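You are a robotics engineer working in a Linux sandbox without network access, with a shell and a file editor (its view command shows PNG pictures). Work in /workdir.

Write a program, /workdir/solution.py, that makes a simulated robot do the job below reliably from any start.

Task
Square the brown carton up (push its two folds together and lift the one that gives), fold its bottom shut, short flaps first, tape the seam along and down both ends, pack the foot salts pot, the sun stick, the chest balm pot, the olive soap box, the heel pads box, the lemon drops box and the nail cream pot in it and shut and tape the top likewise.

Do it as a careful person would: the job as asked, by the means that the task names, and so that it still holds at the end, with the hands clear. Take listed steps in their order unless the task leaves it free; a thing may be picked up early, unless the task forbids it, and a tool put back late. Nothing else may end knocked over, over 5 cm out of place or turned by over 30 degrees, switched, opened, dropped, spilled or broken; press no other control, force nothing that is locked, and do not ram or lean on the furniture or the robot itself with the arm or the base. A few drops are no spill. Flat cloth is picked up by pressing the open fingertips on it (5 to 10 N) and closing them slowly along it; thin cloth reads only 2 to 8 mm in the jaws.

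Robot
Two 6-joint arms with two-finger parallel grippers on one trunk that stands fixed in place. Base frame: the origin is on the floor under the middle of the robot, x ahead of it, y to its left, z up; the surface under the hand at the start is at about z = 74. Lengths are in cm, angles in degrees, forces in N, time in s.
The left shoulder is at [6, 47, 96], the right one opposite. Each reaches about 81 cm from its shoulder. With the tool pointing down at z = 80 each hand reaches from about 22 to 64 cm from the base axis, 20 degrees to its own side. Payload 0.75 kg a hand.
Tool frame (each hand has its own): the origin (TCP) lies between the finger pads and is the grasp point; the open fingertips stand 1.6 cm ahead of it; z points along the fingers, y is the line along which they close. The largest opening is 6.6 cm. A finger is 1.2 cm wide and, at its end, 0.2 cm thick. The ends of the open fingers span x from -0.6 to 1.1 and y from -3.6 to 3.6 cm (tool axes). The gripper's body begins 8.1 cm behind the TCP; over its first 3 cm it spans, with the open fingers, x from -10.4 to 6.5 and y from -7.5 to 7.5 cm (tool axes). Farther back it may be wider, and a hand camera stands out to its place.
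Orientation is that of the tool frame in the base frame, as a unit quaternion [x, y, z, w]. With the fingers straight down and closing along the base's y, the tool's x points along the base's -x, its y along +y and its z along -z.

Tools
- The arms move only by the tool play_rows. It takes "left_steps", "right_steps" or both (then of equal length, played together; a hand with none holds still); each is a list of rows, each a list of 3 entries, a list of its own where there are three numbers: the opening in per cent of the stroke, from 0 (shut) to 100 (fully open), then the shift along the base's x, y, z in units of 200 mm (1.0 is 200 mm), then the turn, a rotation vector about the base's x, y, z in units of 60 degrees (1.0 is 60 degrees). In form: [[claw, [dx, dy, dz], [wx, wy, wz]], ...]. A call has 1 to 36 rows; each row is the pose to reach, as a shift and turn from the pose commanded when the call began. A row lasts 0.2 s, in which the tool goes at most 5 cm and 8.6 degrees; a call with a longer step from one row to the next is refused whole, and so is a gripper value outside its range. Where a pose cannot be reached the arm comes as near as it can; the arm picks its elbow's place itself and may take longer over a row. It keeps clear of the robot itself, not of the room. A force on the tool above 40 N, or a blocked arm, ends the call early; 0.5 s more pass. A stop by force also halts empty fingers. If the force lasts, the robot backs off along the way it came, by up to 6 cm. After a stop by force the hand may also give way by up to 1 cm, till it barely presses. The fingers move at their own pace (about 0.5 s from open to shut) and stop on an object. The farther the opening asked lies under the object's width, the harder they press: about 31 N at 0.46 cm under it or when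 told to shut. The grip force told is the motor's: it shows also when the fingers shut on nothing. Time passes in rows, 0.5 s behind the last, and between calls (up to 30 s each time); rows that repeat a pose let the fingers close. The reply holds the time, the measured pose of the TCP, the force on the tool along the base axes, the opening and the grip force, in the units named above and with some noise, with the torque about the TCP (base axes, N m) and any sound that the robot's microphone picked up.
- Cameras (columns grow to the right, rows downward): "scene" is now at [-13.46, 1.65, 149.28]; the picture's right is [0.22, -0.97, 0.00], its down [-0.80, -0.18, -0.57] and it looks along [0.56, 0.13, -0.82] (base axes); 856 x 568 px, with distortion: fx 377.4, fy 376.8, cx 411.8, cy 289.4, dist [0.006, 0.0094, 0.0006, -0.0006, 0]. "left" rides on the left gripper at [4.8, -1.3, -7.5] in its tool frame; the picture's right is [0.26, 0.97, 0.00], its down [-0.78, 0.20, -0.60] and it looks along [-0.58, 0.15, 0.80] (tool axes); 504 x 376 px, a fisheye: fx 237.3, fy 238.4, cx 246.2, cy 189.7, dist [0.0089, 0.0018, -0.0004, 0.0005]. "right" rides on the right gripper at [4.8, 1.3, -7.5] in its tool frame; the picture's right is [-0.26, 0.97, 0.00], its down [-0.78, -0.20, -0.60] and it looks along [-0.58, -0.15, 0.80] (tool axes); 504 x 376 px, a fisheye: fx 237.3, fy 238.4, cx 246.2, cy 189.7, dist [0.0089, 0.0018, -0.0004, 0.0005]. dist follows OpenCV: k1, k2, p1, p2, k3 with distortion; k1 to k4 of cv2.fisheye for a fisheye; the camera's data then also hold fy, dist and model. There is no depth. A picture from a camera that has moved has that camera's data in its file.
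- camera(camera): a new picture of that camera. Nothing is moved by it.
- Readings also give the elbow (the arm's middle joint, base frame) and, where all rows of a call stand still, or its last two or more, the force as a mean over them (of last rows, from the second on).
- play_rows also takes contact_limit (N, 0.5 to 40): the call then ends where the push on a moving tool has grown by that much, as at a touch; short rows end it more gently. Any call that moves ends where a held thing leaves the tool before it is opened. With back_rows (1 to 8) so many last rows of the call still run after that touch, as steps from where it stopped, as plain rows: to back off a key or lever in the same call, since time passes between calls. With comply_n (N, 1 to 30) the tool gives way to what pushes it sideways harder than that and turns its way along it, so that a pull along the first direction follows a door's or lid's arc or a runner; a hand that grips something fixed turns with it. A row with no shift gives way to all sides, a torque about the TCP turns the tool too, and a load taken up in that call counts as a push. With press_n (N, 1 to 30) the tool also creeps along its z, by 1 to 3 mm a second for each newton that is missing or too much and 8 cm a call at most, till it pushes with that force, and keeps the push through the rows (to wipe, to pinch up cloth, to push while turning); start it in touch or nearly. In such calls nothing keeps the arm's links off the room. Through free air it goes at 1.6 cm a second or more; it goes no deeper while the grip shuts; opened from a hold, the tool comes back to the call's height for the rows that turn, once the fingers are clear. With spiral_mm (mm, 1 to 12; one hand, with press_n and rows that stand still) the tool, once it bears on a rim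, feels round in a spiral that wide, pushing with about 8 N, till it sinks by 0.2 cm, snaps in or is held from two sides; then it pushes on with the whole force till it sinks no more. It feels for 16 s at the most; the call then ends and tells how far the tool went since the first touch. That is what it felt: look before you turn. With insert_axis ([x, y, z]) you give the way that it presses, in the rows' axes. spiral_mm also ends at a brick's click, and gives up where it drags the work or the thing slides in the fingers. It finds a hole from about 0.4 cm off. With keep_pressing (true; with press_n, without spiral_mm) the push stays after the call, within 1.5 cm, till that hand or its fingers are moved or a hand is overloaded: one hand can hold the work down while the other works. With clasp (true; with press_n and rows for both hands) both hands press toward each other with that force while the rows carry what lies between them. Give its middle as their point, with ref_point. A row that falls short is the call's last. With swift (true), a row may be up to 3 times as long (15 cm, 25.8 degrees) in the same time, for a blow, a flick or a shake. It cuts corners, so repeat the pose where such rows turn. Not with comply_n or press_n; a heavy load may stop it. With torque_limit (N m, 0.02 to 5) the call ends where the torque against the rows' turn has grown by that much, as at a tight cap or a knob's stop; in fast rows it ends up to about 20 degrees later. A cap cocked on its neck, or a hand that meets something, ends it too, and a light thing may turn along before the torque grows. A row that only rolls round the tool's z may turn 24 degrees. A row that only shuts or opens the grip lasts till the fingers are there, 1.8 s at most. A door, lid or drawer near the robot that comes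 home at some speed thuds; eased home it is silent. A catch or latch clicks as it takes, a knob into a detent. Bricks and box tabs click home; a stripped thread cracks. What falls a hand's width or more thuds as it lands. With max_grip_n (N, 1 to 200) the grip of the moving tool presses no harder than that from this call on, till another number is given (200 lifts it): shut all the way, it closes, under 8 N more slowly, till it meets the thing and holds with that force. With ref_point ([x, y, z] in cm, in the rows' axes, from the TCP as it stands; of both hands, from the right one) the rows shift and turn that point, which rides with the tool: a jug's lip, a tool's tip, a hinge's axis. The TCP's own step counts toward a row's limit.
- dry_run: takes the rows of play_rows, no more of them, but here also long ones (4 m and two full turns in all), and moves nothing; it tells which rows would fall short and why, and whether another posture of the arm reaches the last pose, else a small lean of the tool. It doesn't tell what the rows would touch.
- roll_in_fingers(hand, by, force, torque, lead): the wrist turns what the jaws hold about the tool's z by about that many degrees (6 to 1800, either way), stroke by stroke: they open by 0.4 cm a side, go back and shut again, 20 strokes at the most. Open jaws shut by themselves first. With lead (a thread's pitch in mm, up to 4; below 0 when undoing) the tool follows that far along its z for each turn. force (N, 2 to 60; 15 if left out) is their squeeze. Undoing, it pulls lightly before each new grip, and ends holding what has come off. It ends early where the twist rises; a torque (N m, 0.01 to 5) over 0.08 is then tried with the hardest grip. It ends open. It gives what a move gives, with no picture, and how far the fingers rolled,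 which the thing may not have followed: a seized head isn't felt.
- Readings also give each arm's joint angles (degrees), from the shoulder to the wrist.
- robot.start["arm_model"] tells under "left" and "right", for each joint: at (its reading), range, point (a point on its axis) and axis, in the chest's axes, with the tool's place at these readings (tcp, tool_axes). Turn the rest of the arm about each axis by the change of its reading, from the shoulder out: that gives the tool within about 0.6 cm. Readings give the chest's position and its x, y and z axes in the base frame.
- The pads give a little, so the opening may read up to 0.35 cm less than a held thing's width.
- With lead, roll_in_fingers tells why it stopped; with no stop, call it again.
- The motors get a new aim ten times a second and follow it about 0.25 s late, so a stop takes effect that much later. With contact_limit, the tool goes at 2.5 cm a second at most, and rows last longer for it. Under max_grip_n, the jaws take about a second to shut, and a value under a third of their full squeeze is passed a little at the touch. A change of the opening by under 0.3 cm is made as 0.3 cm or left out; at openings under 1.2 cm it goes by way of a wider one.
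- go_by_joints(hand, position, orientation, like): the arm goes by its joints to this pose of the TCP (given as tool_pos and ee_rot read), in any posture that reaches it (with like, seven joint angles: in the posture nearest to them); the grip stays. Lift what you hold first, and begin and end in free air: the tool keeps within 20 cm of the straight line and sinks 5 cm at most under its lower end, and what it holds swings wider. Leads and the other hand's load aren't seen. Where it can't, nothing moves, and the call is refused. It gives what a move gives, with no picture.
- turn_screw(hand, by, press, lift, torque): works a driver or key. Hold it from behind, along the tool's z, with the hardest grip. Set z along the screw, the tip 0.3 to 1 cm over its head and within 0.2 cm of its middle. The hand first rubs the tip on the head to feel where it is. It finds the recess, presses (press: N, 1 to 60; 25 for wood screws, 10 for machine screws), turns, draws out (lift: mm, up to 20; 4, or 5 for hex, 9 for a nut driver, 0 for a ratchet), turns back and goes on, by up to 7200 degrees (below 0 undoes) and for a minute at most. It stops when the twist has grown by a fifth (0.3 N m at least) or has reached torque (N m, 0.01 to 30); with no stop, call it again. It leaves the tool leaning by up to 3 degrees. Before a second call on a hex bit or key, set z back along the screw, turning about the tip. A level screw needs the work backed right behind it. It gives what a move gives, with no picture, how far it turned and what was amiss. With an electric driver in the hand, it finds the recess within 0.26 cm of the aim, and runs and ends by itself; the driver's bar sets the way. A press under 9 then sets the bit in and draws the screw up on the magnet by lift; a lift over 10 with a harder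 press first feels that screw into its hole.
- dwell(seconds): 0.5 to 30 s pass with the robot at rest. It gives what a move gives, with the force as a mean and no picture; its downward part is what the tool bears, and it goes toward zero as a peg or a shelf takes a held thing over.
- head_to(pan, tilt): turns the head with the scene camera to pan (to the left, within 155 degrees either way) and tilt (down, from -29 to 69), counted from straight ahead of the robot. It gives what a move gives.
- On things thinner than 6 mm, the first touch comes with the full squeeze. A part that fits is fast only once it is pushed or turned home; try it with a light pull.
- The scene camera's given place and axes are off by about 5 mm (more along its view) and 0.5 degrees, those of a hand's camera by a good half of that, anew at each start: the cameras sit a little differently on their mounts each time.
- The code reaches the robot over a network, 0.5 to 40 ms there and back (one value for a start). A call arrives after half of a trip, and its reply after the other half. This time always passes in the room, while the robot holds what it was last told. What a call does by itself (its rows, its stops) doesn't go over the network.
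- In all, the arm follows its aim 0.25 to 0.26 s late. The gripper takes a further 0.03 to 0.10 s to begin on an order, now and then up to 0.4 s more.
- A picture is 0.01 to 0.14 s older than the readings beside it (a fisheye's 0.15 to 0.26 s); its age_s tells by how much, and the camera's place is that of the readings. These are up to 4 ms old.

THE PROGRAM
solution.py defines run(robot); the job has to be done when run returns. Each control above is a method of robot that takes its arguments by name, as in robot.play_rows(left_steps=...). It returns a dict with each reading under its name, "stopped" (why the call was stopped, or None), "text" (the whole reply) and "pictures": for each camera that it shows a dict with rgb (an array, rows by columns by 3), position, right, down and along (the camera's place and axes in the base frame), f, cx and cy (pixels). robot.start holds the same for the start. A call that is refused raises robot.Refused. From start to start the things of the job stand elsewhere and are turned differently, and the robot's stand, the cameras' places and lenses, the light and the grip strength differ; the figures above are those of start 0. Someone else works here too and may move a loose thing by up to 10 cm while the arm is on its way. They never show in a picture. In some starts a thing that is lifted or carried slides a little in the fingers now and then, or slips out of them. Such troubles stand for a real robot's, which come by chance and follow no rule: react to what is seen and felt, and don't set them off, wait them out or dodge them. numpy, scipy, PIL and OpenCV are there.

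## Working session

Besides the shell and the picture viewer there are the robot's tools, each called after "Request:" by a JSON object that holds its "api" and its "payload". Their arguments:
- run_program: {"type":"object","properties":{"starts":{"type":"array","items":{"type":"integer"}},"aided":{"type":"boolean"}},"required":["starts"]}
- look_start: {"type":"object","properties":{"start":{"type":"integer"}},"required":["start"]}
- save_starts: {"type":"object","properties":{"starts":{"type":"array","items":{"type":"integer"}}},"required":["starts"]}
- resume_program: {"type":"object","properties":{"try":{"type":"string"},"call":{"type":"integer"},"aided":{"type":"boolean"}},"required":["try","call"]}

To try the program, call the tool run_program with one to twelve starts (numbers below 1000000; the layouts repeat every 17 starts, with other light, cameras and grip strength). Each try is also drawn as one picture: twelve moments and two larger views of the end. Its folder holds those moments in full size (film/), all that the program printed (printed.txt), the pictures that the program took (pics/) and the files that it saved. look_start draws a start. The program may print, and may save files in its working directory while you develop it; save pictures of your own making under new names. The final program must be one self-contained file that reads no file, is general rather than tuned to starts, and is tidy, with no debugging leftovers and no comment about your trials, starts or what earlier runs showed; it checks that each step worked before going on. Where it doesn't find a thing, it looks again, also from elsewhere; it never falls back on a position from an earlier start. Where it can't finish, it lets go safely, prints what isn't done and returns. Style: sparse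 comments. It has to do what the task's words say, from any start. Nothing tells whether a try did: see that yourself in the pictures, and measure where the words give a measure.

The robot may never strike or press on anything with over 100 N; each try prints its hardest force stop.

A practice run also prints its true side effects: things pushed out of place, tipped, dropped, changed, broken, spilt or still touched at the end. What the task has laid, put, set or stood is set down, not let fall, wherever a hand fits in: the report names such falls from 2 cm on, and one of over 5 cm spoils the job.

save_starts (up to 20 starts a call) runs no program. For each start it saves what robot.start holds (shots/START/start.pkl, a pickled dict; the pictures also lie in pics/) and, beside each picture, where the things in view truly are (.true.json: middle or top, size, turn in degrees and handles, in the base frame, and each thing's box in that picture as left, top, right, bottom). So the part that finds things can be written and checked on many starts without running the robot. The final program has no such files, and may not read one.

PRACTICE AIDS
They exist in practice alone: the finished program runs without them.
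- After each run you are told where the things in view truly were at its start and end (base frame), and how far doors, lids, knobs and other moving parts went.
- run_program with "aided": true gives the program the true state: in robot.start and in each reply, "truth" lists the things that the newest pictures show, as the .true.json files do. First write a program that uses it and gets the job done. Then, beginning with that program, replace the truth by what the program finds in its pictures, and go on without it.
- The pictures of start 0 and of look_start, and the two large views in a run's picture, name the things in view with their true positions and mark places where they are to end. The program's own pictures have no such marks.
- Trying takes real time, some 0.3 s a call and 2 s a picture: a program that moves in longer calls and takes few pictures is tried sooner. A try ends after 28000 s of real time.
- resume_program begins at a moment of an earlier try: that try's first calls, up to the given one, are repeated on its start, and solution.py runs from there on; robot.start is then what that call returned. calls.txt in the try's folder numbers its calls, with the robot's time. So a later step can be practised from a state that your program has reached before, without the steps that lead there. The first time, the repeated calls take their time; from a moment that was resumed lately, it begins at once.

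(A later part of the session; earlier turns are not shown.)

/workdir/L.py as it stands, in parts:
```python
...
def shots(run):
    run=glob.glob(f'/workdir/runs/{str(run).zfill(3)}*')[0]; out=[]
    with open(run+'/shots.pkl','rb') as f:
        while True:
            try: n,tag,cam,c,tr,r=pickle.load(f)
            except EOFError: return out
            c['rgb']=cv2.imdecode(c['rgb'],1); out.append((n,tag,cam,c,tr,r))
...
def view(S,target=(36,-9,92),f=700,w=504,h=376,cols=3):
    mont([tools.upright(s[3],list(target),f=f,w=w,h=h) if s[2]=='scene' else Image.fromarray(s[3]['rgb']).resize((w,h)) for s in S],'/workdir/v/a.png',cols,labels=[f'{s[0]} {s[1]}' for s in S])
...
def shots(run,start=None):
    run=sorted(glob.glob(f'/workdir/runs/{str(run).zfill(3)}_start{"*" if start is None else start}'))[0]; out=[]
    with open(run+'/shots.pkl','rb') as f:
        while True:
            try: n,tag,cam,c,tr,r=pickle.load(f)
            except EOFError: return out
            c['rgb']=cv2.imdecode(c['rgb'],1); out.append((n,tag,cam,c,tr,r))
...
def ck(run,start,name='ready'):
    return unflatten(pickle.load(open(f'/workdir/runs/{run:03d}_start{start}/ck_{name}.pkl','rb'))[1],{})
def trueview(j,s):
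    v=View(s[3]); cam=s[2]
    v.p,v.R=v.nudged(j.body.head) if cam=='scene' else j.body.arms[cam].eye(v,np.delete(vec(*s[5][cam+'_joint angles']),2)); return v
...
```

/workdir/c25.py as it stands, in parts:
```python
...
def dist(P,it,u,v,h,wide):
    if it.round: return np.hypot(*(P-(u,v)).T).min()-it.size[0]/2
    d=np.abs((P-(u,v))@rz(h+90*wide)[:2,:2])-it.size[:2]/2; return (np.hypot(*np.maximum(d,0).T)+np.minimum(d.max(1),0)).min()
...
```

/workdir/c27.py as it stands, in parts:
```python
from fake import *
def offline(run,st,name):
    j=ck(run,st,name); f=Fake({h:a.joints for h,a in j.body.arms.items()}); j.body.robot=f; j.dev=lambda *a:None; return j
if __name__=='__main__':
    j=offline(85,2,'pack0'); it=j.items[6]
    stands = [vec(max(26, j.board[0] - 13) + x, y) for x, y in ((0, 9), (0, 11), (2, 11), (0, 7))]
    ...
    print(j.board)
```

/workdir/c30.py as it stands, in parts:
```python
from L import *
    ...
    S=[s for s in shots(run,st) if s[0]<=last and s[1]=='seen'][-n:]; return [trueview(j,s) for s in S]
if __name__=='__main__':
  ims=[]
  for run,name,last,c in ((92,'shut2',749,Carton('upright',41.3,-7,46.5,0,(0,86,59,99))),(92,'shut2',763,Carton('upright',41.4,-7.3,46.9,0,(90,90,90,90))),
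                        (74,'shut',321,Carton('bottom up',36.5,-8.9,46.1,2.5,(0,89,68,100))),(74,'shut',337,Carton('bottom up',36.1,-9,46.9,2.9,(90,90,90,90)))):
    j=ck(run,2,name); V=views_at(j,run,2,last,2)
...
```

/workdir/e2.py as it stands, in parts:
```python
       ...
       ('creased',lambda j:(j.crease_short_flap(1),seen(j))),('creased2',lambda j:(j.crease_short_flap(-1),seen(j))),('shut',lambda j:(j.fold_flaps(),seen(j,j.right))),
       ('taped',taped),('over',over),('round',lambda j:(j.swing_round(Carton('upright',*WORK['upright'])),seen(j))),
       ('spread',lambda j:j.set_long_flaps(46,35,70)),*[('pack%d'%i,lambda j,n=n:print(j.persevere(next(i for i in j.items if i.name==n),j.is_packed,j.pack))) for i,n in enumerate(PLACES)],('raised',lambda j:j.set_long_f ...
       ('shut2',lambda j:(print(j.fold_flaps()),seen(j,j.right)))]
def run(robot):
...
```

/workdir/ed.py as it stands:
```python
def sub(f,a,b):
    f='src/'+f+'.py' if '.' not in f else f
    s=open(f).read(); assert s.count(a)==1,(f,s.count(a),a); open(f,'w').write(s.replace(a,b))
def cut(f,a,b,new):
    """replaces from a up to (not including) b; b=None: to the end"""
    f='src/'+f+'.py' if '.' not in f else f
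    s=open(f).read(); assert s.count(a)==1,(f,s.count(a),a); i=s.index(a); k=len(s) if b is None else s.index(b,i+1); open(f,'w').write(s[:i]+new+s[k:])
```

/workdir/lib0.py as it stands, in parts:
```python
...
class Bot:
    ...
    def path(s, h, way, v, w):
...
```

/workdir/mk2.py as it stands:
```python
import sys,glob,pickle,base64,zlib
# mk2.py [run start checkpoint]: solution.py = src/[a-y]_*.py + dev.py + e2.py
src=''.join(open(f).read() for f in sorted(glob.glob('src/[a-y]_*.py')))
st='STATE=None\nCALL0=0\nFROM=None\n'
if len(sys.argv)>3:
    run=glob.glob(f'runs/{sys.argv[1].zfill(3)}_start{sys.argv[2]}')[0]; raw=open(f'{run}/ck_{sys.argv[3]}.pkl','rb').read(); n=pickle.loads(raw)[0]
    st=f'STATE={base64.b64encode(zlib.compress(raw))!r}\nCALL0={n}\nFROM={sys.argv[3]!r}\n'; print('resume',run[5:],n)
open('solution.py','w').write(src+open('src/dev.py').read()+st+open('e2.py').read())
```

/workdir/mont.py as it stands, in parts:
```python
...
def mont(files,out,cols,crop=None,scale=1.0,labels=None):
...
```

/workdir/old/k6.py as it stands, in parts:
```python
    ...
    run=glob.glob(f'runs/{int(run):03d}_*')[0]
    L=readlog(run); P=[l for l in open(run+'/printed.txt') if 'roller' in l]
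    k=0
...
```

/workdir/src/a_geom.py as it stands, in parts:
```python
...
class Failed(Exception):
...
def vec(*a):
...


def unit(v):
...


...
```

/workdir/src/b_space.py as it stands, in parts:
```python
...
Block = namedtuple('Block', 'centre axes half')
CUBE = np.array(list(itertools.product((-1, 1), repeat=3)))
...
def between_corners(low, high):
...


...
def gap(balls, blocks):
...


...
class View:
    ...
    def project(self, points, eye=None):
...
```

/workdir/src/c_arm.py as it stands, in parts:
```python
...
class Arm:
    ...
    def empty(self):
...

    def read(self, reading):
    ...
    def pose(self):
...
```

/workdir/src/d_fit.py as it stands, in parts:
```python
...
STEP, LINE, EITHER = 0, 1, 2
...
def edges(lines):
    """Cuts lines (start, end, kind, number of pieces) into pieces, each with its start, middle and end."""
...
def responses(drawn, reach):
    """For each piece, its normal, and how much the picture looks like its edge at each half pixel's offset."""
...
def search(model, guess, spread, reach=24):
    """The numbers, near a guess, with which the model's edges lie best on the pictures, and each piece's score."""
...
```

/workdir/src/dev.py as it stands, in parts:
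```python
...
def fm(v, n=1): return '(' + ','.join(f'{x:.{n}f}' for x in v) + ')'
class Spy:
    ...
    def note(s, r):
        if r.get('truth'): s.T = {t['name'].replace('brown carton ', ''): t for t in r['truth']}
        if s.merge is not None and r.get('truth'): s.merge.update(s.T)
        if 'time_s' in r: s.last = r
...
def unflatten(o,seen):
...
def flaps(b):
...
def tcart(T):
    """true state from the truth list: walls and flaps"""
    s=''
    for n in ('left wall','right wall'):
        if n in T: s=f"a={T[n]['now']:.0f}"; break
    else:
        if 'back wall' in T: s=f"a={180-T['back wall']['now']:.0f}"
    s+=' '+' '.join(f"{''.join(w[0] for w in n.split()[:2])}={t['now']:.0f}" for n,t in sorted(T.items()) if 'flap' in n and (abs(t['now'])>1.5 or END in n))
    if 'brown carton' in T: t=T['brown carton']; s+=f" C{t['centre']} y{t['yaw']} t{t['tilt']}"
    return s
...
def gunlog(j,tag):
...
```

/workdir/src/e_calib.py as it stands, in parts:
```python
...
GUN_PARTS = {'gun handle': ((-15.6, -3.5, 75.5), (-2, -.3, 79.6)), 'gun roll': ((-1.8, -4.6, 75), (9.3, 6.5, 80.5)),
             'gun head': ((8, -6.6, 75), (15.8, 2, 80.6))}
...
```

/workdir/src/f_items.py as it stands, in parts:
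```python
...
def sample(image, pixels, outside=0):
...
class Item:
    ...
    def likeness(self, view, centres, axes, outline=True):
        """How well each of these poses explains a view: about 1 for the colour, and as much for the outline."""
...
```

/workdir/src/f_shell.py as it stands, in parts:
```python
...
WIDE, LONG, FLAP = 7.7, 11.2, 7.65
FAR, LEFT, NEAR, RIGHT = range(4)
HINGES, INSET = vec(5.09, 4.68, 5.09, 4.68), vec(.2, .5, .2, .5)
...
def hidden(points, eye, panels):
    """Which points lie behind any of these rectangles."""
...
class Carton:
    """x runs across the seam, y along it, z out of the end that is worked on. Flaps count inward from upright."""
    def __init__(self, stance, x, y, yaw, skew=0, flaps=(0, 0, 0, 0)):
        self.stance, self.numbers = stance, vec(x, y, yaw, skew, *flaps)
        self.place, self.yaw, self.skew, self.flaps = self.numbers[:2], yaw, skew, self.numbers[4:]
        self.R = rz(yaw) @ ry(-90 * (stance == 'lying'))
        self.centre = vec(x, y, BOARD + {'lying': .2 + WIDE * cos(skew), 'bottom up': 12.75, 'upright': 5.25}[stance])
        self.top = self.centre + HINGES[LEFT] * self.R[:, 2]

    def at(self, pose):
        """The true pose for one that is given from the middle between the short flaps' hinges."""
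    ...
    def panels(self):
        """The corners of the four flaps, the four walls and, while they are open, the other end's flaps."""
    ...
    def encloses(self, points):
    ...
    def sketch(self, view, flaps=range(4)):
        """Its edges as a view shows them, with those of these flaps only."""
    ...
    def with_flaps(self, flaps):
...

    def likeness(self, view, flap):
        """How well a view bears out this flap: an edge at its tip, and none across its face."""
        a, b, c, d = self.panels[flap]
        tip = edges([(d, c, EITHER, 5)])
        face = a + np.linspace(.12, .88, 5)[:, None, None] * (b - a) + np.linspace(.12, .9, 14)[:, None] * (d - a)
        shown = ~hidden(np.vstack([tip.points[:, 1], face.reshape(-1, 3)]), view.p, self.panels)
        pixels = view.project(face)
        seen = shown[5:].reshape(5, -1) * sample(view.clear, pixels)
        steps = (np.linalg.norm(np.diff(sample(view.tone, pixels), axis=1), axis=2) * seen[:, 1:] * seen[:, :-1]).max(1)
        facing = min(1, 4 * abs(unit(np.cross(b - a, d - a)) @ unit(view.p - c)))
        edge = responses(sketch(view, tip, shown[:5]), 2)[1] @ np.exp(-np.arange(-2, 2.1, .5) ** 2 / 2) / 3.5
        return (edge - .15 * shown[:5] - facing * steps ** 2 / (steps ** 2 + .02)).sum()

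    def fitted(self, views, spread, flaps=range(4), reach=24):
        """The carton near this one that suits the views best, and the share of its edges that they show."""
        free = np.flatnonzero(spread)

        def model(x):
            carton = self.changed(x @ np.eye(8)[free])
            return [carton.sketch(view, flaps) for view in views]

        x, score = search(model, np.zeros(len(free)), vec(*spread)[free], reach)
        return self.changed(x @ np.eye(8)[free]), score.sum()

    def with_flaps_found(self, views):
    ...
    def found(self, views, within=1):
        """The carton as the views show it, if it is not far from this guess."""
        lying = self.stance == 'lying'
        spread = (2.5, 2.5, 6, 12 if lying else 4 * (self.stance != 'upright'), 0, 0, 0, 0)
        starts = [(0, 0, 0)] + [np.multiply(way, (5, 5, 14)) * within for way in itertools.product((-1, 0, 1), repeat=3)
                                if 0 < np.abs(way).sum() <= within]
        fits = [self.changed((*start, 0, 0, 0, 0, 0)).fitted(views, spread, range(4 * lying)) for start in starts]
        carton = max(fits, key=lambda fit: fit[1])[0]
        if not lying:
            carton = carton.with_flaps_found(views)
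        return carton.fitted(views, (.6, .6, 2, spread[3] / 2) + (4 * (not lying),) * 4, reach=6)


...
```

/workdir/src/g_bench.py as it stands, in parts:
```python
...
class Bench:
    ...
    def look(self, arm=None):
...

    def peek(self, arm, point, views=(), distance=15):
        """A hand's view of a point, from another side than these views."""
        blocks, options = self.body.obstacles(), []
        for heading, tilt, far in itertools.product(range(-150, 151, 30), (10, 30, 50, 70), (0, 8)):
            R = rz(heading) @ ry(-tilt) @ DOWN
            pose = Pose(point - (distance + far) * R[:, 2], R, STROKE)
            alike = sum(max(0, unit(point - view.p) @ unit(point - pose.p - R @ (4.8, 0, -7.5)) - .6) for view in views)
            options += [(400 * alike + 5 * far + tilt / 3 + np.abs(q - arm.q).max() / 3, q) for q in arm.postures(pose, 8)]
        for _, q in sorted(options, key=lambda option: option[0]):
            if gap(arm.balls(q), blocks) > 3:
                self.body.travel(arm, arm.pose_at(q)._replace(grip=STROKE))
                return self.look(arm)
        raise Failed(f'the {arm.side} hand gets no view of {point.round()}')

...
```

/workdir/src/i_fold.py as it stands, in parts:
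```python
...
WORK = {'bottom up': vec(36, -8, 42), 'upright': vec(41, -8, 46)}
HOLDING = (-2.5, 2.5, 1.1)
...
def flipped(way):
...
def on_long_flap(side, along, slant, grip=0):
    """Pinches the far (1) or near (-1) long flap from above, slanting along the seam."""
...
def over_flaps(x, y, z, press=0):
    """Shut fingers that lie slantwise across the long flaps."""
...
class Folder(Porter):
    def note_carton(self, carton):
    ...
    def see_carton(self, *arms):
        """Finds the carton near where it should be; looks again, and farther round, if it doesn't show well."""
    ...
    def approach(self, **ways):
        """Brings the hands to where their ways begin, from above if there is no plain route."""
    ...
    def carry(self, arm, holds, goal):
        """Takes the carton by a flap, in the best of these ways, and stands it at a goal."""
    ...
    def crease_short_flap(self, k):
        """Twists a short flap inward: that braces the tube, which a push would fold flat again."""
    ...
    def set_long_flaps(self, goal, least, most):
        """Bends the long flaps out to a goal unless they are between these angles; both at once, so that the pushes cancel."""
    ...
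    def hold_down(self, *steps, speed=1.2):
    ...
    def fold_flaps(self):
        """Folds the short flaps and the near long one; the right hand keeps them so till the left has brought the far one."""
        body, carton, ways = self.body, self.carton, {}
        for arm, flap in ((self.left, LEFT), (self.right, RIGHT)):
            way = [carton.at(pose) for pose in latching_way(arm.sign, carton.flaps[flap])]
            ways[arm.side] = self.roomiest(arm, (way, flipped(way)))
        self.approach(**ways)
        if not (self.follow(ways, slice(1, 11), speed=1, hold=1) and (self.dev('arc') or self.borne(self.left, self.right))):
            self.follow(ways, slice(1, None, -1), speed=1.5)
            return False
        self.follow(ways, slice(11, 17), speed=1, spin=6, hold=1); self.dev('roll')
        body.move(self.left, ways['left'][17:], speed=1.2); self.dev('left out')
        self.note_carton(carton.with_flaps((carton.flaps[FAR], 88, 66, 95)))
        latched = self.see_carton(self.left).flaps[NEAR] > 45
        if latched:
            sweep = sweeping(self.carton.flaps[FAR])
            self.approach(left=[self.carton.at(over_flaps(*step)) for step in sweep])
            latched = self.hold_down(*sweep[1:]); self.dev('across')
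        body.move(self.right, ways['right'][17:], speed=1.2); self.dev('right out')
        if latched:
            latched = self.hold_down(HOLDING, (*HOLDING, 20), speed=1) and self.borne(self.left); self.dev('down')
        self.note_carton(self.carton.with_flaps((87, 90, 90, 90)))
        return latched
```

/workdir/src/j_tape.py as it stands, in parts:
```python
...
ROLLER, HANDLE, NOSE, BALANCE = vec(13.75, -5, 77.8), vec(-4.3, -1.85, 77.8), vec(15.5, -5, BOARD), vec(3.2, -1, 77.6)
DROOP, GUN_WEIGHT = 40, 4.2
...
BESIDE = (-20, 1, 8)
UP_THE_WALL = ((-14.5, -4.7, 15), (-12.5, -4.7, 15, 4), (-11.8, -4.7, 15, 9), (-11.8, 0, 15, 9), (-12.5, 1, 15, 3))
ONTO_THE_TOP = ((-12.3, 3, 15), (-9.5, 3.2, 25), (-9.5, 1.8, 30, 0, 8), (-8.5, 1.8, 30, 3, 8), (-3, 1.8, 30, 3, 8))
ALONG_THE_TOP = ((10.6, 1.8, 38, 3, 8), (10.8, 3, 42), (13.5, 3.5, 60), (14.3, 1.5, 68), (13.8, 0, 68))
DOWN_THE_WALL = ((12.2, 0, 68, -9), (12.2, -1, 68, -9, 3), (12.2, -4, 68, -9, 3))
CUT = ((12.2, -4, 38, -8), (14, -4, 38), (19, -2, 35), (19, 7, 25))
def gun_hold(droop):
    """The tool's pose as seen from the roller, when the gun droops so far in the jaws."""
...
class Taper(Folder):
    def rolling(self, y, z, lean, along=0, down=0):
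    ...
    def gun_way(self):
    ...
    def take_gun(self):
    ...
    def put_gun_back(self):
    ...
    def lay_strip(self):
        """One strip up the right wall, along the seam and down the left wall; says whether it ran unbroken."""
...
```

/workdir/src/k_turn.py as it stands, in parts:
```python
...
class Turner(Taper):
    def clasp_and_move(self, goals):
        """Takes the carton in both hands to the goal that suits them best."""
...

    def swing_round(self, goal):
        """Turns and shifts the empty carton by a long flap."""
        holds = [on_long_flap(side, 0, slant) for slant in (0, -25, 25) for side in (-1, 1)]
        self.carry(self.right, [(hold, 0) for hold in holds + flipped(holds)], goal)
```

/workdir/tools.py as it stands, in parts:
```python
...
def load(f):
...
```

View /workdir/v/a.png

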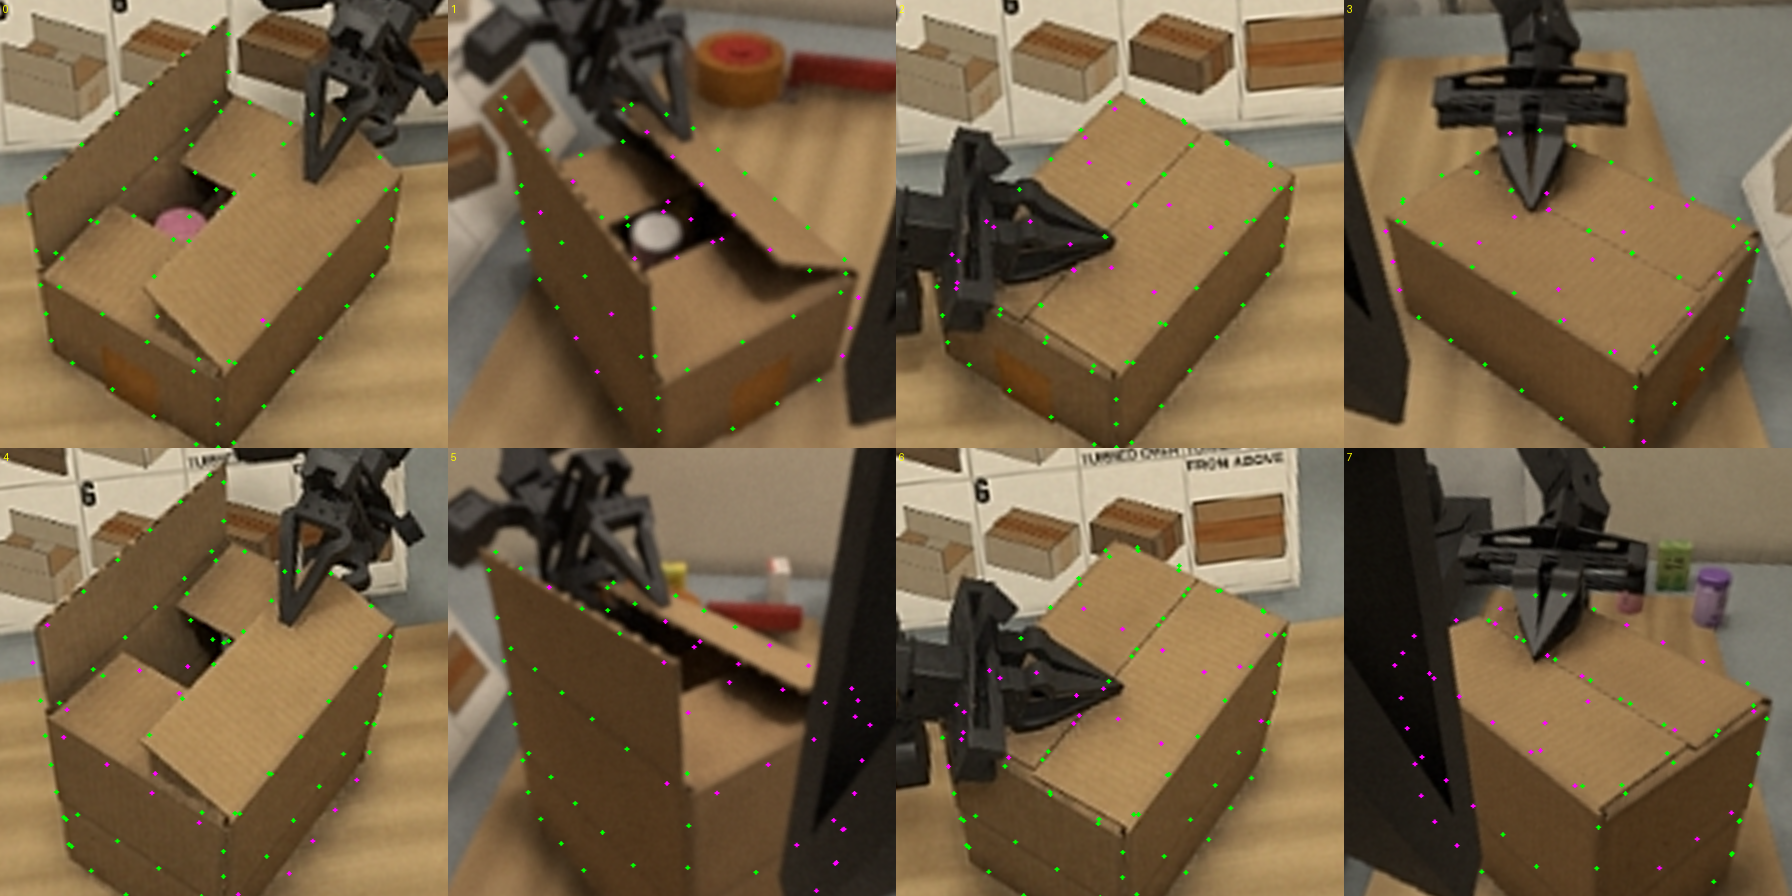

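```bash
cd /workdir && cat > c31.py <<'E'
from L import *
import re,os,sys
def dataset(runs):
    out=[]
    for d in runs:
        run,st=map(int,re.findall(r'(\d+)_start(\d+)',d)[0]); cks=glob.glob(d+'/ck_*.pkl')
        if not cks or not os.path.exists(d+'/shots.pkl'): continue
        j=unflatten(pickle.load(open(cks[0],'rb'))[1],{}); S=shots(run,st)
        for line in open(d+'/printed.txt'):
            m=re.match(r'(\d+) seen \(([^)]*)\) (\d+) \| (.*)',line)
            if not m: continue
            n=int(m[1]); x=eval(m[2]); F={k:float(v) for k,v in re.findall(r'(\w\w)=(-?\d+)',m[4])}
            z=re.search(r'C\[.*, (.*)\]',m[4]); V=[]
            for s in [s for s in S if s[0]<=n][::-1]:
                V.insert(0,trueview(j,s))
                if s[2]=='scene': break
            T={t['name'].replace('brown carton ',''):t for s in S if n-len(V)-1<=s[0]<=n for t in s[4] or []}
            ws=[t['centre'][2] for k,t in T.items() if k in('left wall','right wall')]
            if not ws or abs(ws[0]-87.6)>1 and abs(ws[0]-80.1)>.6: continue
            up=ws[0]<82; names=('ft','lt','bt','rt') if up else ('bb','lb','fb','rb')
            out.append((run,st,n,Carton('upright' if up else 'bottom up',*x[:4],x[4:]),vec(*[F.get(k,0) for k in names]),V))
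    return out
if __name__=='__main__':
    D=dataset([d for d in sorted(glob.glob('runs/0[6-9]*')) if int(d[5:8])>=68]); seenk=set(); E=[]
    for e in D:
        k=tuple(e[4].round(-1))+(e[3].stance,len(e[5]),round(e[3].yaw/10))
        if k not in seenk: seenk.add(k); E.append(e)
    pickle.dump([(r,s,n,c.stance,c.numbers,t,[dict(vars(v),hues={}) for v in V]) for r,s,n,c,t,V in E],open('flapset.pkl','wb'))
    for r,s,n,c,t,V in E: print(r,n,c.stance,len(V),fm(c.flaps,0),fm(t,0))
E
OMP_NUM_THREADS=1 python c31.py
```

```text
68 270 bottom up 3 (1,0,0,-1) (-0,0,0,-0)
68 286 bottom up 3 (-1,23,-3,-4) (-0,24,-1,-0)
68 317 bottom up 3 (2,88,21,2) (-1,88,19,1)
69 315 bottom up 3 (-4,82,19,40) (-1,82,16,78)
70 313 bottom up 3 (-3,78,26,89) (-1,78,24,88)
73 302 bottom up 3 (-0,23,0,27) (-0,24,-1,25)
73 324 bottom up 3 (-2,88,32,82) (-1,88,30,80)
73 341 bottom up 2 (2,87,30,82) (2,88,29,80)
74 321 bottom up 2 (-3,81,65,95) (-1,89,68,100)
74 337 bottom up 2 (94,95,93,41) (90,90,90,90)
80 393 bottom up 3 (68,86,107,92) (90,90,90,90)
81 420 upright 3 (0,-2,2,1) (1,0,1,-0)
81 437 upright 3 (0,2,0,-3) (1,0,0,-0)
83 456 upright 3 (-47,1,-51,-3) (-46,0,-51,-0)
83 475 upright 3 (-28,2,-23,-4) (-25,0,-22,-0)
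84 475 upright 3 (-14,2,-11,-3) (-11,0,-10,-0)
91 729 upright 3 (-2,1,-4,-4) (-1,0,-6,-0)
92 749 upright 2 (-3,83,48,99) (-0,86,59,99)
92 763 upright 2 (31,97,91,40) (90,90,90,90)
```

```bash
cd /workdir && cat > c32.py <<'E'
from L import *
def mkview(d):
    v=object.__new__(View); v.__dict__.update(d); return v
D=[(r,s,n,st,x,t,[mkview(v) for v in V]) for r,s,n,st,x,t,V in pickle.load(open('flapset.pkl','rb'))]
def like(self, view, flap):
        a, b, c, d = self.panels[flap]
        rim = edges([(d, c, EITHER, 5), (a, d, EITHER, NS), (b, c, EITHER, NS)]); n=len(rim.kind)
        face = a + np.linspace(.12, .88, 5)[:, None, None] * (b - a) + np.linspace(.12, .9, 14)[:, None] * (d - a)
        shown = ~hidden(np.vstack([rim.points[:, 1], face.reshape(-1, 3)]), view.p, self.panels)
        pixels = view.project(face); drawn=sketch(view, rim, shown[:n])
        seen = shown[n:].reshape(5, -1) * sample(view.clear, pixels)
        steps = (np.linalg.norm(np.diff(sample(view.tone, pixels), axis=1), axis=2) * seen[:, 1:] * seen[:, :-1]).max(1)
        facing = min(1, 4 * abs(unit(np.cross(b - a, d - a)) @ unit(view.p - c)))
        blur = BL * view.focal[0] / math.dist(view.p, c)
        edge = (responses(drawn, 4)[1] * np.exp(-(np.arange(-4, 4.1, .5) / blur) ** 2 / 2)).max(1)
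        return (edge - TH * shown[:n]*sample(view.clear,drawn.pixels[:,1])).sum() - FW*(facing * steps ** 2 / (steps ** 2 + .02)).sum()
Carton.likeness=like
import sys
for NS,BL,TH,FW in eval(sys.argv[1]):
  bad=[];err=[]
  for r,s,n,st,x,t,V in D:
    for guess in (t,0*t):
        c=Carton(st,*x[:4],guess).with_flaps_found(V); e=np.abs(c.flaps-t); err+=list(e[e<=12])
        if e.max()>12: bad.append(f'{r}/{n}{"T" if guess is t else "0"}{fm(c.flaps,0)}v{fm(t,0)}')
  print(NS,BL,TH,FW,f'{np.mean(err):.1f}',len(bad),*bad,flush=True)
E
(OMP_NUM_THREADS=1 python c32.py "[(2,.3,.3,1),(3,.3,.3,.5)]" & OMP_NUM_THREADS=1 python c32.py "[(3,.3,.4,1),(2,.4,.4,.5)]"; wait)
```

```text
2 0.3 0.3 1 2.1 10 68/3170(0,18,20,2)v(-1,88,19,1) 74/321T(-3,80,52,96)v(-1,89,68,100) 74/3210(-2,80,52,96)v(-1,89,68,100) 74/337T(92,96,94,40)v(90,90,90,90) 74/3370(56,58,92,40)v(90,90,90,90) 80/393T(66,98,-14,94)v(90,90,90,90) 80/3930(66,56,98,78)v(90,90,90,90) 83/4560(-16,0,2,-2)v(-46,0,-51,-0) 92/763T(92,48,92,98)v(90,90,90,90) 92/7630(30,48,92,40)v(90,90,90,90)
3 0.3 0.4 1 1.9 8 68/3170(0,18,20,0)v(-1,88,19,1) 74/321T(-3,82,52,96)v(-1,89,68,100) 74/3210(-2,80,52,96)v(-1,89,68,100) 74/3370(88,14,92,40)v(90,90,90,90) 80/393T(66,98,74,98)v(90,90,90,90) 80/3930(66,90,100,90)v(90,90,90,90) 83/4560(-16,0,4,-2)v(-46,0,-51,-0) 92/7630(30,48,90,-16)v(90,90,90,90)
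2 0.4 0.4 0.5 1.9 9 68/3170(0,18,20,2)v(-1,88,19,1) 74/321T(-3,84,52,98)v(-1,89,68,100) 74/3210(-2,84,52,96)v(-1,89,68,100) 74/3370(56,16,92,40)v(90,90,90,90) 80/393T(76,92,76,94)v(90,90,90,90) 80/3930(66,56,92,40)v(90,90,90,90) 83/4560(-16,0,4,-2)v(-46,0,-51,-0) 92/763T(92,48,92,96)v(90,90,90,90) 92/7630(30,46,92,-16)v(90,90,90,90)
3 0.3 0.3 0.5 1.6 10 68/3170(0,18,20,2)v(-1,88,19,1) 74/321T(-3,82,52,96)v(-1,89,68,100) 74/3210(-2,34,52,96)v(-1,89,68,100) 74/337T(90,96,94,40)v(90,90,90,90) 74/3370(88,14,94,40)v(90,90,90,90) 80/393T(76,94,76,94)v(90,90,90,90) 80/3930(66,56,94,40)v(90,90,90,90) 83/4560(6,0,4,-2)v(-46,0,-51,-0) 83/4750(6,2,-16,-4)v(-25,0,-22,-0) 92/7630(30,48,90,-16)v(90,90,90,90)
```

```bash
cd /workdir && python - <<'E'
from ed import *
cut('f_shell','    def likeness(self, view, flap):','    def fitted','''    def likeness(self, view, flap):
        """How well a view bears out this flap: edges round it, and none across its face."""
        a, b, c, d = self.panels[flap]
        rim = edges([(d, c, EITHER, 5), (a, d, EITHER, 3), (b, c, EITHER, 3)])
        face = a + np.linspace(.12, .88, 5)[:, None, None] * (b - a) + np.linspace(.12, .9, 14)[:, None] * (d - a)
        drawn, pixels = sketch(view, rim, ~hidden(rim.points[:, 1], view.p, self.panels)), view.project(face)
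        seen = ~hidden(face.reshape(-1, 3), view.p, self.panels).reshape(5, -1) * sample(view.clear, pixels)
        steps = (np.linalg.norm(np.diff(sample(view.tone, pixels), axis=1), axis=2) * seen[:, 1:] * seen[:, :-1]).max(1)
        facing = min(1, 4 * abs(unit(np.cross(b - a, d - a)) @ unit(view.p - c)))
        off = np.arange(-4, 4.1, .5) * math.dist(view.p, c) / view.focal[0]
        edge = (responses(drawn, 4)[1] * np.exp(-off ** 2 / .18)).max(1) - .4 * drawn.shown * sample(view.clear, drawn.pixels[:, 1])
        return edge.sum() - facing * (steps ** 2 / (steps ** 2 + .02)).sum()

''')
sub('f_shell',"        if not lying:\n            carton = carton.with_flaps_found(views)\n        return carton.fitted(views, (.6, .6, 2, spread[3] / 2) + (4 * (not lying),) * 4, reach=6)",
"        if loose:\n            carton = carton.with_flaps_found(views)\n        return carton.fitted(views, (.6, .6, 2, spread[3] / 2) + (4 * loose,) * 4, reach=6)")
sub('f_shell',"        lying = self.stance == 'lying'\n","        lying = self.stance == 'lying'\n        loose = not lying and not self.shut\n")
sub('f_shell',"range(4 * lying))","range(4 * (not loose)))")
sub('f_shell',"        self.top = self.centre + HINGES[LEFT] * self.R[:, 2]\n","        self.top, self.shut = self.centre + HINGES[LEFT] * self.R[:, 2], min(flaps) > 80\n")
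sub('i_fold',"flaps[NEAR] > 45","flaps[NEAR] > 35")
sub('i_fold',"(87, 90, 90, 90)","(90,) * 4")
E
cat > c33.py <<'E'
from L import *
from c30 import views_at
j=ck(80,2,'taped'); c=j.carton.with_flaps((90,)*4)
S=[s for s in shots(80,2) if s[0]>=388 or s[1]=='wall']; print([(s[0],s[1],s[2]) for s in S]); V=[trueview(j,s) for s in S]
print(c.found(V[-3:])[0].numbers)
c=c.found(V[-3:])[0]; ims=[]
for v in V[-5:]:
    # unfolded band: rows = along the strip, cols = across
    s=np.arange(-19,19,.1)[:,None]+0*np.arange(-7,7,.1); x=0*s+np.arange(-7,7,.1)
    P=np.stack([x,s.clip(-11.35,11.35),.55-(np.abs(s)-11.35).clip(0)],-1)@c.R.T+c.top
    uv=v.project(P).astype(np.float32); ims.append(Image.fromarray(cv2.remap(v.rgb,uv[...,0],uv[...,1],cv2.INTER_CUBIC)))
    T=cv2.remap(v.tone,uv[...,0],uv[...,1],cv2.INTER_LINEAR)
    print(*[f'{y}:{fm(T[i-3:i+3,60:80].mean((0,1))-T[i-3:i+3,np.r_[15:30,110:125]].mean((0,1)),2)}' for y in (-13,-8,0,8,13) for i in [int((y+19)*10)]])
mont(ims,'v/a.png',5)
E
OMP_NUM_THREADS=1 python c33.py
```

```text
[(383, 'wall', 'left'), (386, 'wall', 'right'), (391, 'seen', 'scene'), (392, 'seen', 'left'), (393, 'seen', 'right')]
[36.03 -8.83 46.55  1.58 90.   90.   90.   90.  ]
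-13:(-0.05,0.23,0.29) -8:(-0.01,0.21,0.23) 0:(-0.05,0.25,0.31) 8:(-0.08,0.29,0.36) 13:(-0.23,0.44,0.86)
-13:(-0.03,0.33,0.28) -8:(-0.08,0.28,0.27) 0:(-0.05,0.25,0.25) 8:(0.00,0.23,0.20) 13:(-0.05,0.25,0.25)
-13:(-0.31,0.43,0.85) -8:(-0.31,0.43,0.84) 0:(-0.29,0.43,0.84) 8:(-0.30,0.44,0.84) 13:(-0.12,0.36,0.60)
-13:(-0.23,0.36,0.62) -8:(-0.25,0.41,0.67) 0:(-0.27,0.42,0.75) 8:(-0.12,0.42,0.69) 13:(0.21,0.31,0.44)
-13:(0.07,0.20,-0.03) -8:(-0.25,0.40,0.66) 0:(-0.24,0.41,0.68) 8:(0.11,0.41,0.61) 13:(0.48,0.46,0.66)
```

View /workdir/v/a.png

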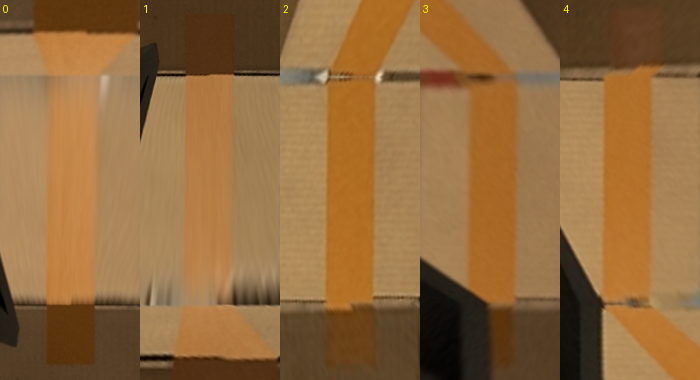

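```bash
cd /workdir && python - <<'E'
from ed import *
sub('f_shell','''    def fitted(self''','''    def taped(self, view):
        """At which places, from the right wall over the seam to the left wall, a view shows tape on both sides of the middle."""
        along = np.r_[-14.2, -12.8, np.linspace(-10, 10, 9), 12.8, 14.2]
        down = (np.abs(along) - LONG - .15).clip(0)
        middles = self.top + np.column_stack([0 * along, along - np.sign(along) * down, .55 - down]) @ self.R.T
        normals = np.where(down[:, None] > 0, np.outer(np.sign(along), self.R[:, 1]), Z)
        pixels = view.project(middles[:, None] + np.outer((-5.6, -.7, .7, 5.6), self.R[:, 0]))
        orange, clear = sample(cv2.blur(view.tone, (3, 3)), pixels)[..., 1:].sum(2), sample(view.clear, pixels) > 0
        card = np.where(clear, orange, np.inf)[:, ::3].min(1)
        facing = ((view.p - middles) * normals).sum(1) > .25 * np.linalg.norm(view.p - middles, axis=1)
        return facing & clear[:, 1:3].all(1) & (orange[:, 1:3].min(1) > card + .25)

    def fitted(self''')
sub('g_bench','''    def peek(self, arm, point, views=(), distance=15):
        """A hand's view of a point, from another side than these views."""''','''    def peek(self, arm, point, views=(), distance=15, side=(0, 0, 0)):
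        """A hand's view of a point, from that side, or from another than these views."""''')
sub('g_bench','''            alike = sum(max(0, unit(point - view.p) @ unit(point - pose.p - R @ (4.8, 0, -7.5)) - .6) for view in views)
''','''            sight = unit(point - pose.p - R @ (4.8, 0, -7.5))
            alike = sum(max(0, unit(point - view.p) @ sight - .6) for view in views) + sight @ side
''')
s=open('src/j_tape.py').read()
s+='''
    def tape_seen(self):
        """At which places of the strip there is tape to be seen."""
        views, carton = [self.look()], self.carton
        for arm in (self.left, self.right):
            outward = arm.sign * carton.R[:, 1]
            views.append(self.peek(arm, carton.top + LONG * outward, distance=12, side=unit(outward + Z)))
        return np.any([carton.taped(view) for view in views], 0)

    def seal(self):
        """Folds the upper end shut and tapes it."""
        for _ in range(5):
            if self.carton.shut:
                self.approach(left=[self.carton.at(over_flaps(*step)) for step in ((0, 3, 8), HOLDING)])
                self.hold_down(HOLDING, (*HOLDING, 20))
            else:
                self.make_ready_to_fold()
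                if not self.fold_flaps():
                    self.reopened()
                    continue
            self.see_carton(self.right)
            self.take_gun(); gunlog(self, 'ready')
            ran = self.lay_strip()
            self.put_gun_back()
            self.see_carton()
            taped = self.tape_seen(); print(ran, taped * 1)
            if taped.all():
                return
            if not taped[2:-2].any():
                self.reopened()
        raise Failed('the seam does not get taped')
'''
open('src/j_tape.py','w').write(s)
sub('i_fold','''        self.note_carton(self.carton.with_flaps((90,) * 4))
        return latched
''','''        if latched:
            self.note_carton(self.carton.with_flaps((90,) * 4))
        return latched

    def reopened(self):
        """Draws the left hand away from flaps that are not fast, and sees how they have sprung back."""
        if self.left.aim.push:
            self.hold_down(HOLDING, (2, 3, 5), (12, 4, 12))
        self.note_carton(self.carton.with_flaps((20, 45, 20, 45)))
        self.see_carton()

    def make_ready_to_fold(self):
        shorts = (LEFT, RIGHT)
        if min(self.carton.flaps[[LEFT, RIGHT]]) < 12:
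            self.set_long_flaps(4, -3, 14)
        for k, flap in zip((1, -1), shorts):
            for _ in range(3 * (self.carton.stance == 'bottom up')):
                if self.carton.flaps[flap] < 12:
                    self.crease_short_flap(k)
                    self.see_carton()
        self.put_in_place()
''')
sub('k_turn','''    def swing_round(self, goal):
        """Turns and shifts the empty carton by a long flap."""
        holds = [on_long_flap(side, 0, slant) for slant in (0, -25, 25) for side in (-1, 1)]
        self.carry(self.right, [(hold, 0) for hold in holds + flipped(holds)], goal)
''','''    def put_in_place(self):
        """Turns and shifts the carton to where both hands can work on it: by a long flap while it is open and empty."""
        for _ in range(4):
            carton = self.carton
            goal = Carton(carton.stance, *WORK[carton.stance], carton.skew, carton.flaps)
            if math.dist(carton.place, goal.place) < 2.5 and abs(carton.yaw - goal.yaw) < 5:
                return
            if np.abs(carton.flaps[[FAR, NEAR]]).max() < 10 and not any(carton.encloses(item.centre) for item in self.items):
                holds = [on_long_flap(side, 0, slant) for slant in (0, -25, 25) for side in (-1, 1)]
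                self.carry(self.right, [(hold, 0) for hold in holds + flipped(holds)], goal)
            else:
                self.clasp_and_move([goal])
            self.see_carton()
''')
sub('e2.py',"(j.swing_round(Carton('upright',*WORK['upright'])),seen(j))","j.put_in_place()")
sub('e2.py',"('shut2',lambda j:(print(j.fold_flaps()),seen(j,j.right)))]","('sealed2',lambda j:j.seal())]")
E
python mk2.py 91 2 raised
```

```text
resume 091_start2 729
```

Request:
{"api": "resume_program", "payload": {"try": "091_start2", "call": 729, "aided": true}}

```text
start 2: the program crashed; ended at 1086 s after 0 calls; force stops 0; side effects: none; picture: runs/093_start2/film.png
truly, at the start (base frame, cm): foot salts pot middle [58.5, 2.2, 77.9], turned 83.0 degrees; brown carton inside top [33.0, 1.0, 82.7], turned -90.0 degrees; sun stick middle [53.9, -34.2, 78.8], turned -14.0 degrees; chest balm pot middle [51.5, 26.4, 77.0], turned 97.0 degrees; olive soap box middle [30.3, 26.1, 78.6], turned 143.0 degrees; heel pads box middle [57.8, -24.8, 77.2], turned -108.0 degrees; lemon drops box middle [27.2, -32.7, 77.9], turned -98.0 degrees; nail cream pot middle [37.4, 28.8, 77.4], turned -21.0 degrees; brown carton back wall middle [37.5, -14.0, 76.0], turned to 178.0 degrees (shut 90.0, open 0.0); brown carton back bottom flap middle [28.6, -14.0, 76.0], turned to 0.0 degrees (shut 90.0, open 0.0); packing board middle [37.5, -6.5, 74.4], turned -90.0 degrees; brown carton back top flap middle [46.4, -14.0, 76.0], turned to 0.0 degrees (shut 90.0, open 0.0); brown carton front bottom flap middle [28.6, 1.0, 75.1], turned to 0.0 degrees (shut 90.0, open 0.0); brown carton left wall middle [37.5, 4.5, 75.7], turned to 2.0 degrees (shut 90.0, open 0.0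); brown carton left bottom flap middle [29.0, 4.5, 75.7], turned to 0.0 degrees (shut 90.0, open 0.0); brown carton front top flap middle [46.4, 1.0, 75.1], turned to 0.0 degrees (shut 90.0, open 0.0)
truly, at the end (base frame, cm): brown carton middle [47.0, -1.3, 80.1], turned -44.0 degrees; foot salts pot middle [49.5, -9.7, 79.4], turned 164.0 degrees; brown carton inside top [41.7, -6.9, 75.7], turned -44.0 degrees; sun stick middle [43.5, -8.2, 79.3], turned -57.0 degrees; chest balm pot middle [38.8, -9.4, 77.4], turned 171.0 degrees; olive soap box middle [39.6, -0.9, 79.4], turned -59.0 degrees; heel pads box middle [33.6, -5.1, 79.1], turned -1.0 degrees; lemon drops box middle [44.2, -14.1, 78.6], turned 0.0 degrees; nail cream pot middle [45.6, -4.1, 77.8], turned -53.0 degrees; brown carton left top flap middle [33.7, 0.6, 88.6], turned to 0.0 degrees (shut 90.0, open 0.0); brown carton back top flap middle [36.4, -13.2, 89.0], turned to -7.3 degrees (shut 90.0, open 0.0); brown carton front top flap middle [47.0, -1.3, 89.0], turned to -0.2 degrees (shut 90.0, open 0.0); brown carton right top flap middle [49.9, -14.8, 88.6], turned to -0.0 degrees (shut 90.0, open 0.0); red tape gun middle [39.7, -45.6, 77.8], turned 0.0 degrees; brown carton left wall middle [33.7, 0.6, 80.1], turned to 87.9 degrees (shut 90.0, open 0.0); brown carton back wall middle [36.7, -12.8, 80.1], turned to 92.1 degrees (shut 90.0, open 0.0)
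truly, parts that move: brown carton back wall turns from 90 (shut) to 0 (open) degrees: 178 at the start, 92.1 to 178 on the way, 92.1 at the end; brown carton back bottom flap turns from 90 (shut) to 0 (open) degrees: 0 at the start, 0 to 0 on the way, 0 at the end; brown carton back top flap turns from 90 (shut) to 0 (open) degrees: 0 at the start, -7.3 to 0 on the way, -7.3 at the end; brown carton front bottom flap turns from 90 (shut) to 0 (open) degrees: 0 at the start, 0 to 0 on the way, 0 at the end; brown carton left wall turns from 90 (shut) to 0 (open) degrees: 2 at the start, 2 to 87.9 on the way, 87.9 at the end; brown carton left bottom flap turns from 90 (shut) to 0 (open) degrees: 0 at the start, 0 to 0 on the way, 0 at the end; brown carton front top flap turns from 90 (shut) to 0 (open) degrees: 0 at the start, -0.2 to 0 on the way, -0.2 at the end; brown carton left top flap turns from 90 (shut) to 0 (open) degrees: 0 at the start, 0 to 0 on the way, 0 at the end
Traceback (most recent call last):
  File "solution.py", line 2187, in run
    for name,f in STEPS[names.index(FROM)+1 if FROM else 0:]: f(j); save(j,name)
                                                              ~^^^
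  File "solution.py", line 2181, in <lambda>
    ('sealed2',lambda j:j.seal())]
                        ~~~~~~^^
  File "solution.py", line 1919, in seal
    if self.carton.shut:
       ^^^^^^^^^^^^^^^^
AttributeError: 'Carton' object has no attribute 'shut'
```

```bash
cd /workdir && python - <<'E'
from ed import *
sub('f_shell',"        self.top, self.shut = self.centre + HINGES[LEFT] * self.R[:, 2], min(flaps) > 80\n","""        self.top = self.centre + HINGES[LEFT] * self.R[:, 2]

    @property
    def shut(self):
        return self.flaps.min() > 80
""")
E
cat > c34.py <<'E'
from c27 import *
j=offline(92,2,'shut2'); j.note_carton(j.carton.with_flaps((90,)*4)); j.gun_hold=gun_hold(DROOP)
r=j.right
for n in ('BESIDE',): print(why(j,r,[j.rolling(*BESIDE)]*2+[j.rolling(*s) for s in UP_THE_WALL+ONTO_THE_TOP+ALONG_THE_TOP+DOWN_THE_WALL+CUT+((-20,7,10),BESIDE)]))
way=j.gun_way(); print(why(j,r,way,GUN_PARTS))
G=np.array([(*(vec(x,y,z)-ROLLER),0) for x in (-15.6,15.8) for y in (-6.6,6.5) for z in (75,80.6)])
for s in (BESIDE,)+UP_THE_WALL+DOWN_THE_WALL+CUT:
    P=j.rolling(*s); h=j.gun_hold; Rg=P.R@h.R.T; o=P.p-Rg@h.p
    B={n:Block(o+Rg@(b.centre-ROLLER),Rg,b.half) for n,b in {n:between_corners(*c) for n,c in GUN_PARTS.items()}.items()}
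    pts=np.vstack([b.centre+(CUBE*b.half)@b.axes.T for b in B.values()]); print(s,fm(P.p),'low',round(pts[:,2].min(),1),'sheet',round(gap(np.column_stack([pts,0*pts[:,0]]),[j.body.things['sheet']]),1))
E
OMP_NUM_THREADS=1 python c34.py; python mk2.py 91 2 raised
```

```text
room12 gap1.7@32/59 lo(19,4,44,-71,12,-49) hi(92,58,106,36,84,52) || room-99 gap14.4@5/6 lo(19,11,91,-172,-30,131) hi(32,13,105,-144,-11,159)
room6 gap0.9@3/33 lo(1,-4,91,-6,31,-169) hi(19,15,135,50,97,-49) || room-99 gap0.9@3/8 lo(1,-0,130,174,-50,11) hi(3,15,135,180,-31,14)
(-20, 1, 8) (56.4,-21.4,104.1) low 83.6 sheet 2.1
(-14.5, -4.7, 15) (50.8,-16.1,98.4) low 77.7 sheet 3.2
(-12.5, -4.7, 15, 4) (49.3,-14.8,98.4) low 77.7 sheet 4.5
(-11.8, -4.7, 15, 9) (48.8,-14.3,98.4) low 77.7 sheet 5.0
(-11.8, 0, 15, 9) (48.8,-14.3,103.1) low 82.4 sheet 7.3
(-12.5, 1, 15, 3) (49.3,-14.8,104.1) low 83.4 sheet 7.3
(12.2, 0, 68, -9) (21.7,12.2,94.5) low 82.6 sheet 25.5
(12.2, -1, 68, -9, 3) (21.7,12.2,93.5) low 81.6 sheet 25.2
(12.2, -4, 68, -9, 3) (21.7,12.2,90.5) low 78.6 sheet 24.5
(12.2, -4, 38, -8) (26.1,6.9,97.0) low 78.2 sheet 22.6
(14, -4, 38) (24.8,8.1,97.0) low 78.2 sheet 23.9
(19, -2, 35) (21.8,10.9,99.4) low 80.2 sheet 27.8
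(19, 7, 25) (24.0,8.9,109.5) low 89.3 sheet 31.2
resume 091_start2 729
```

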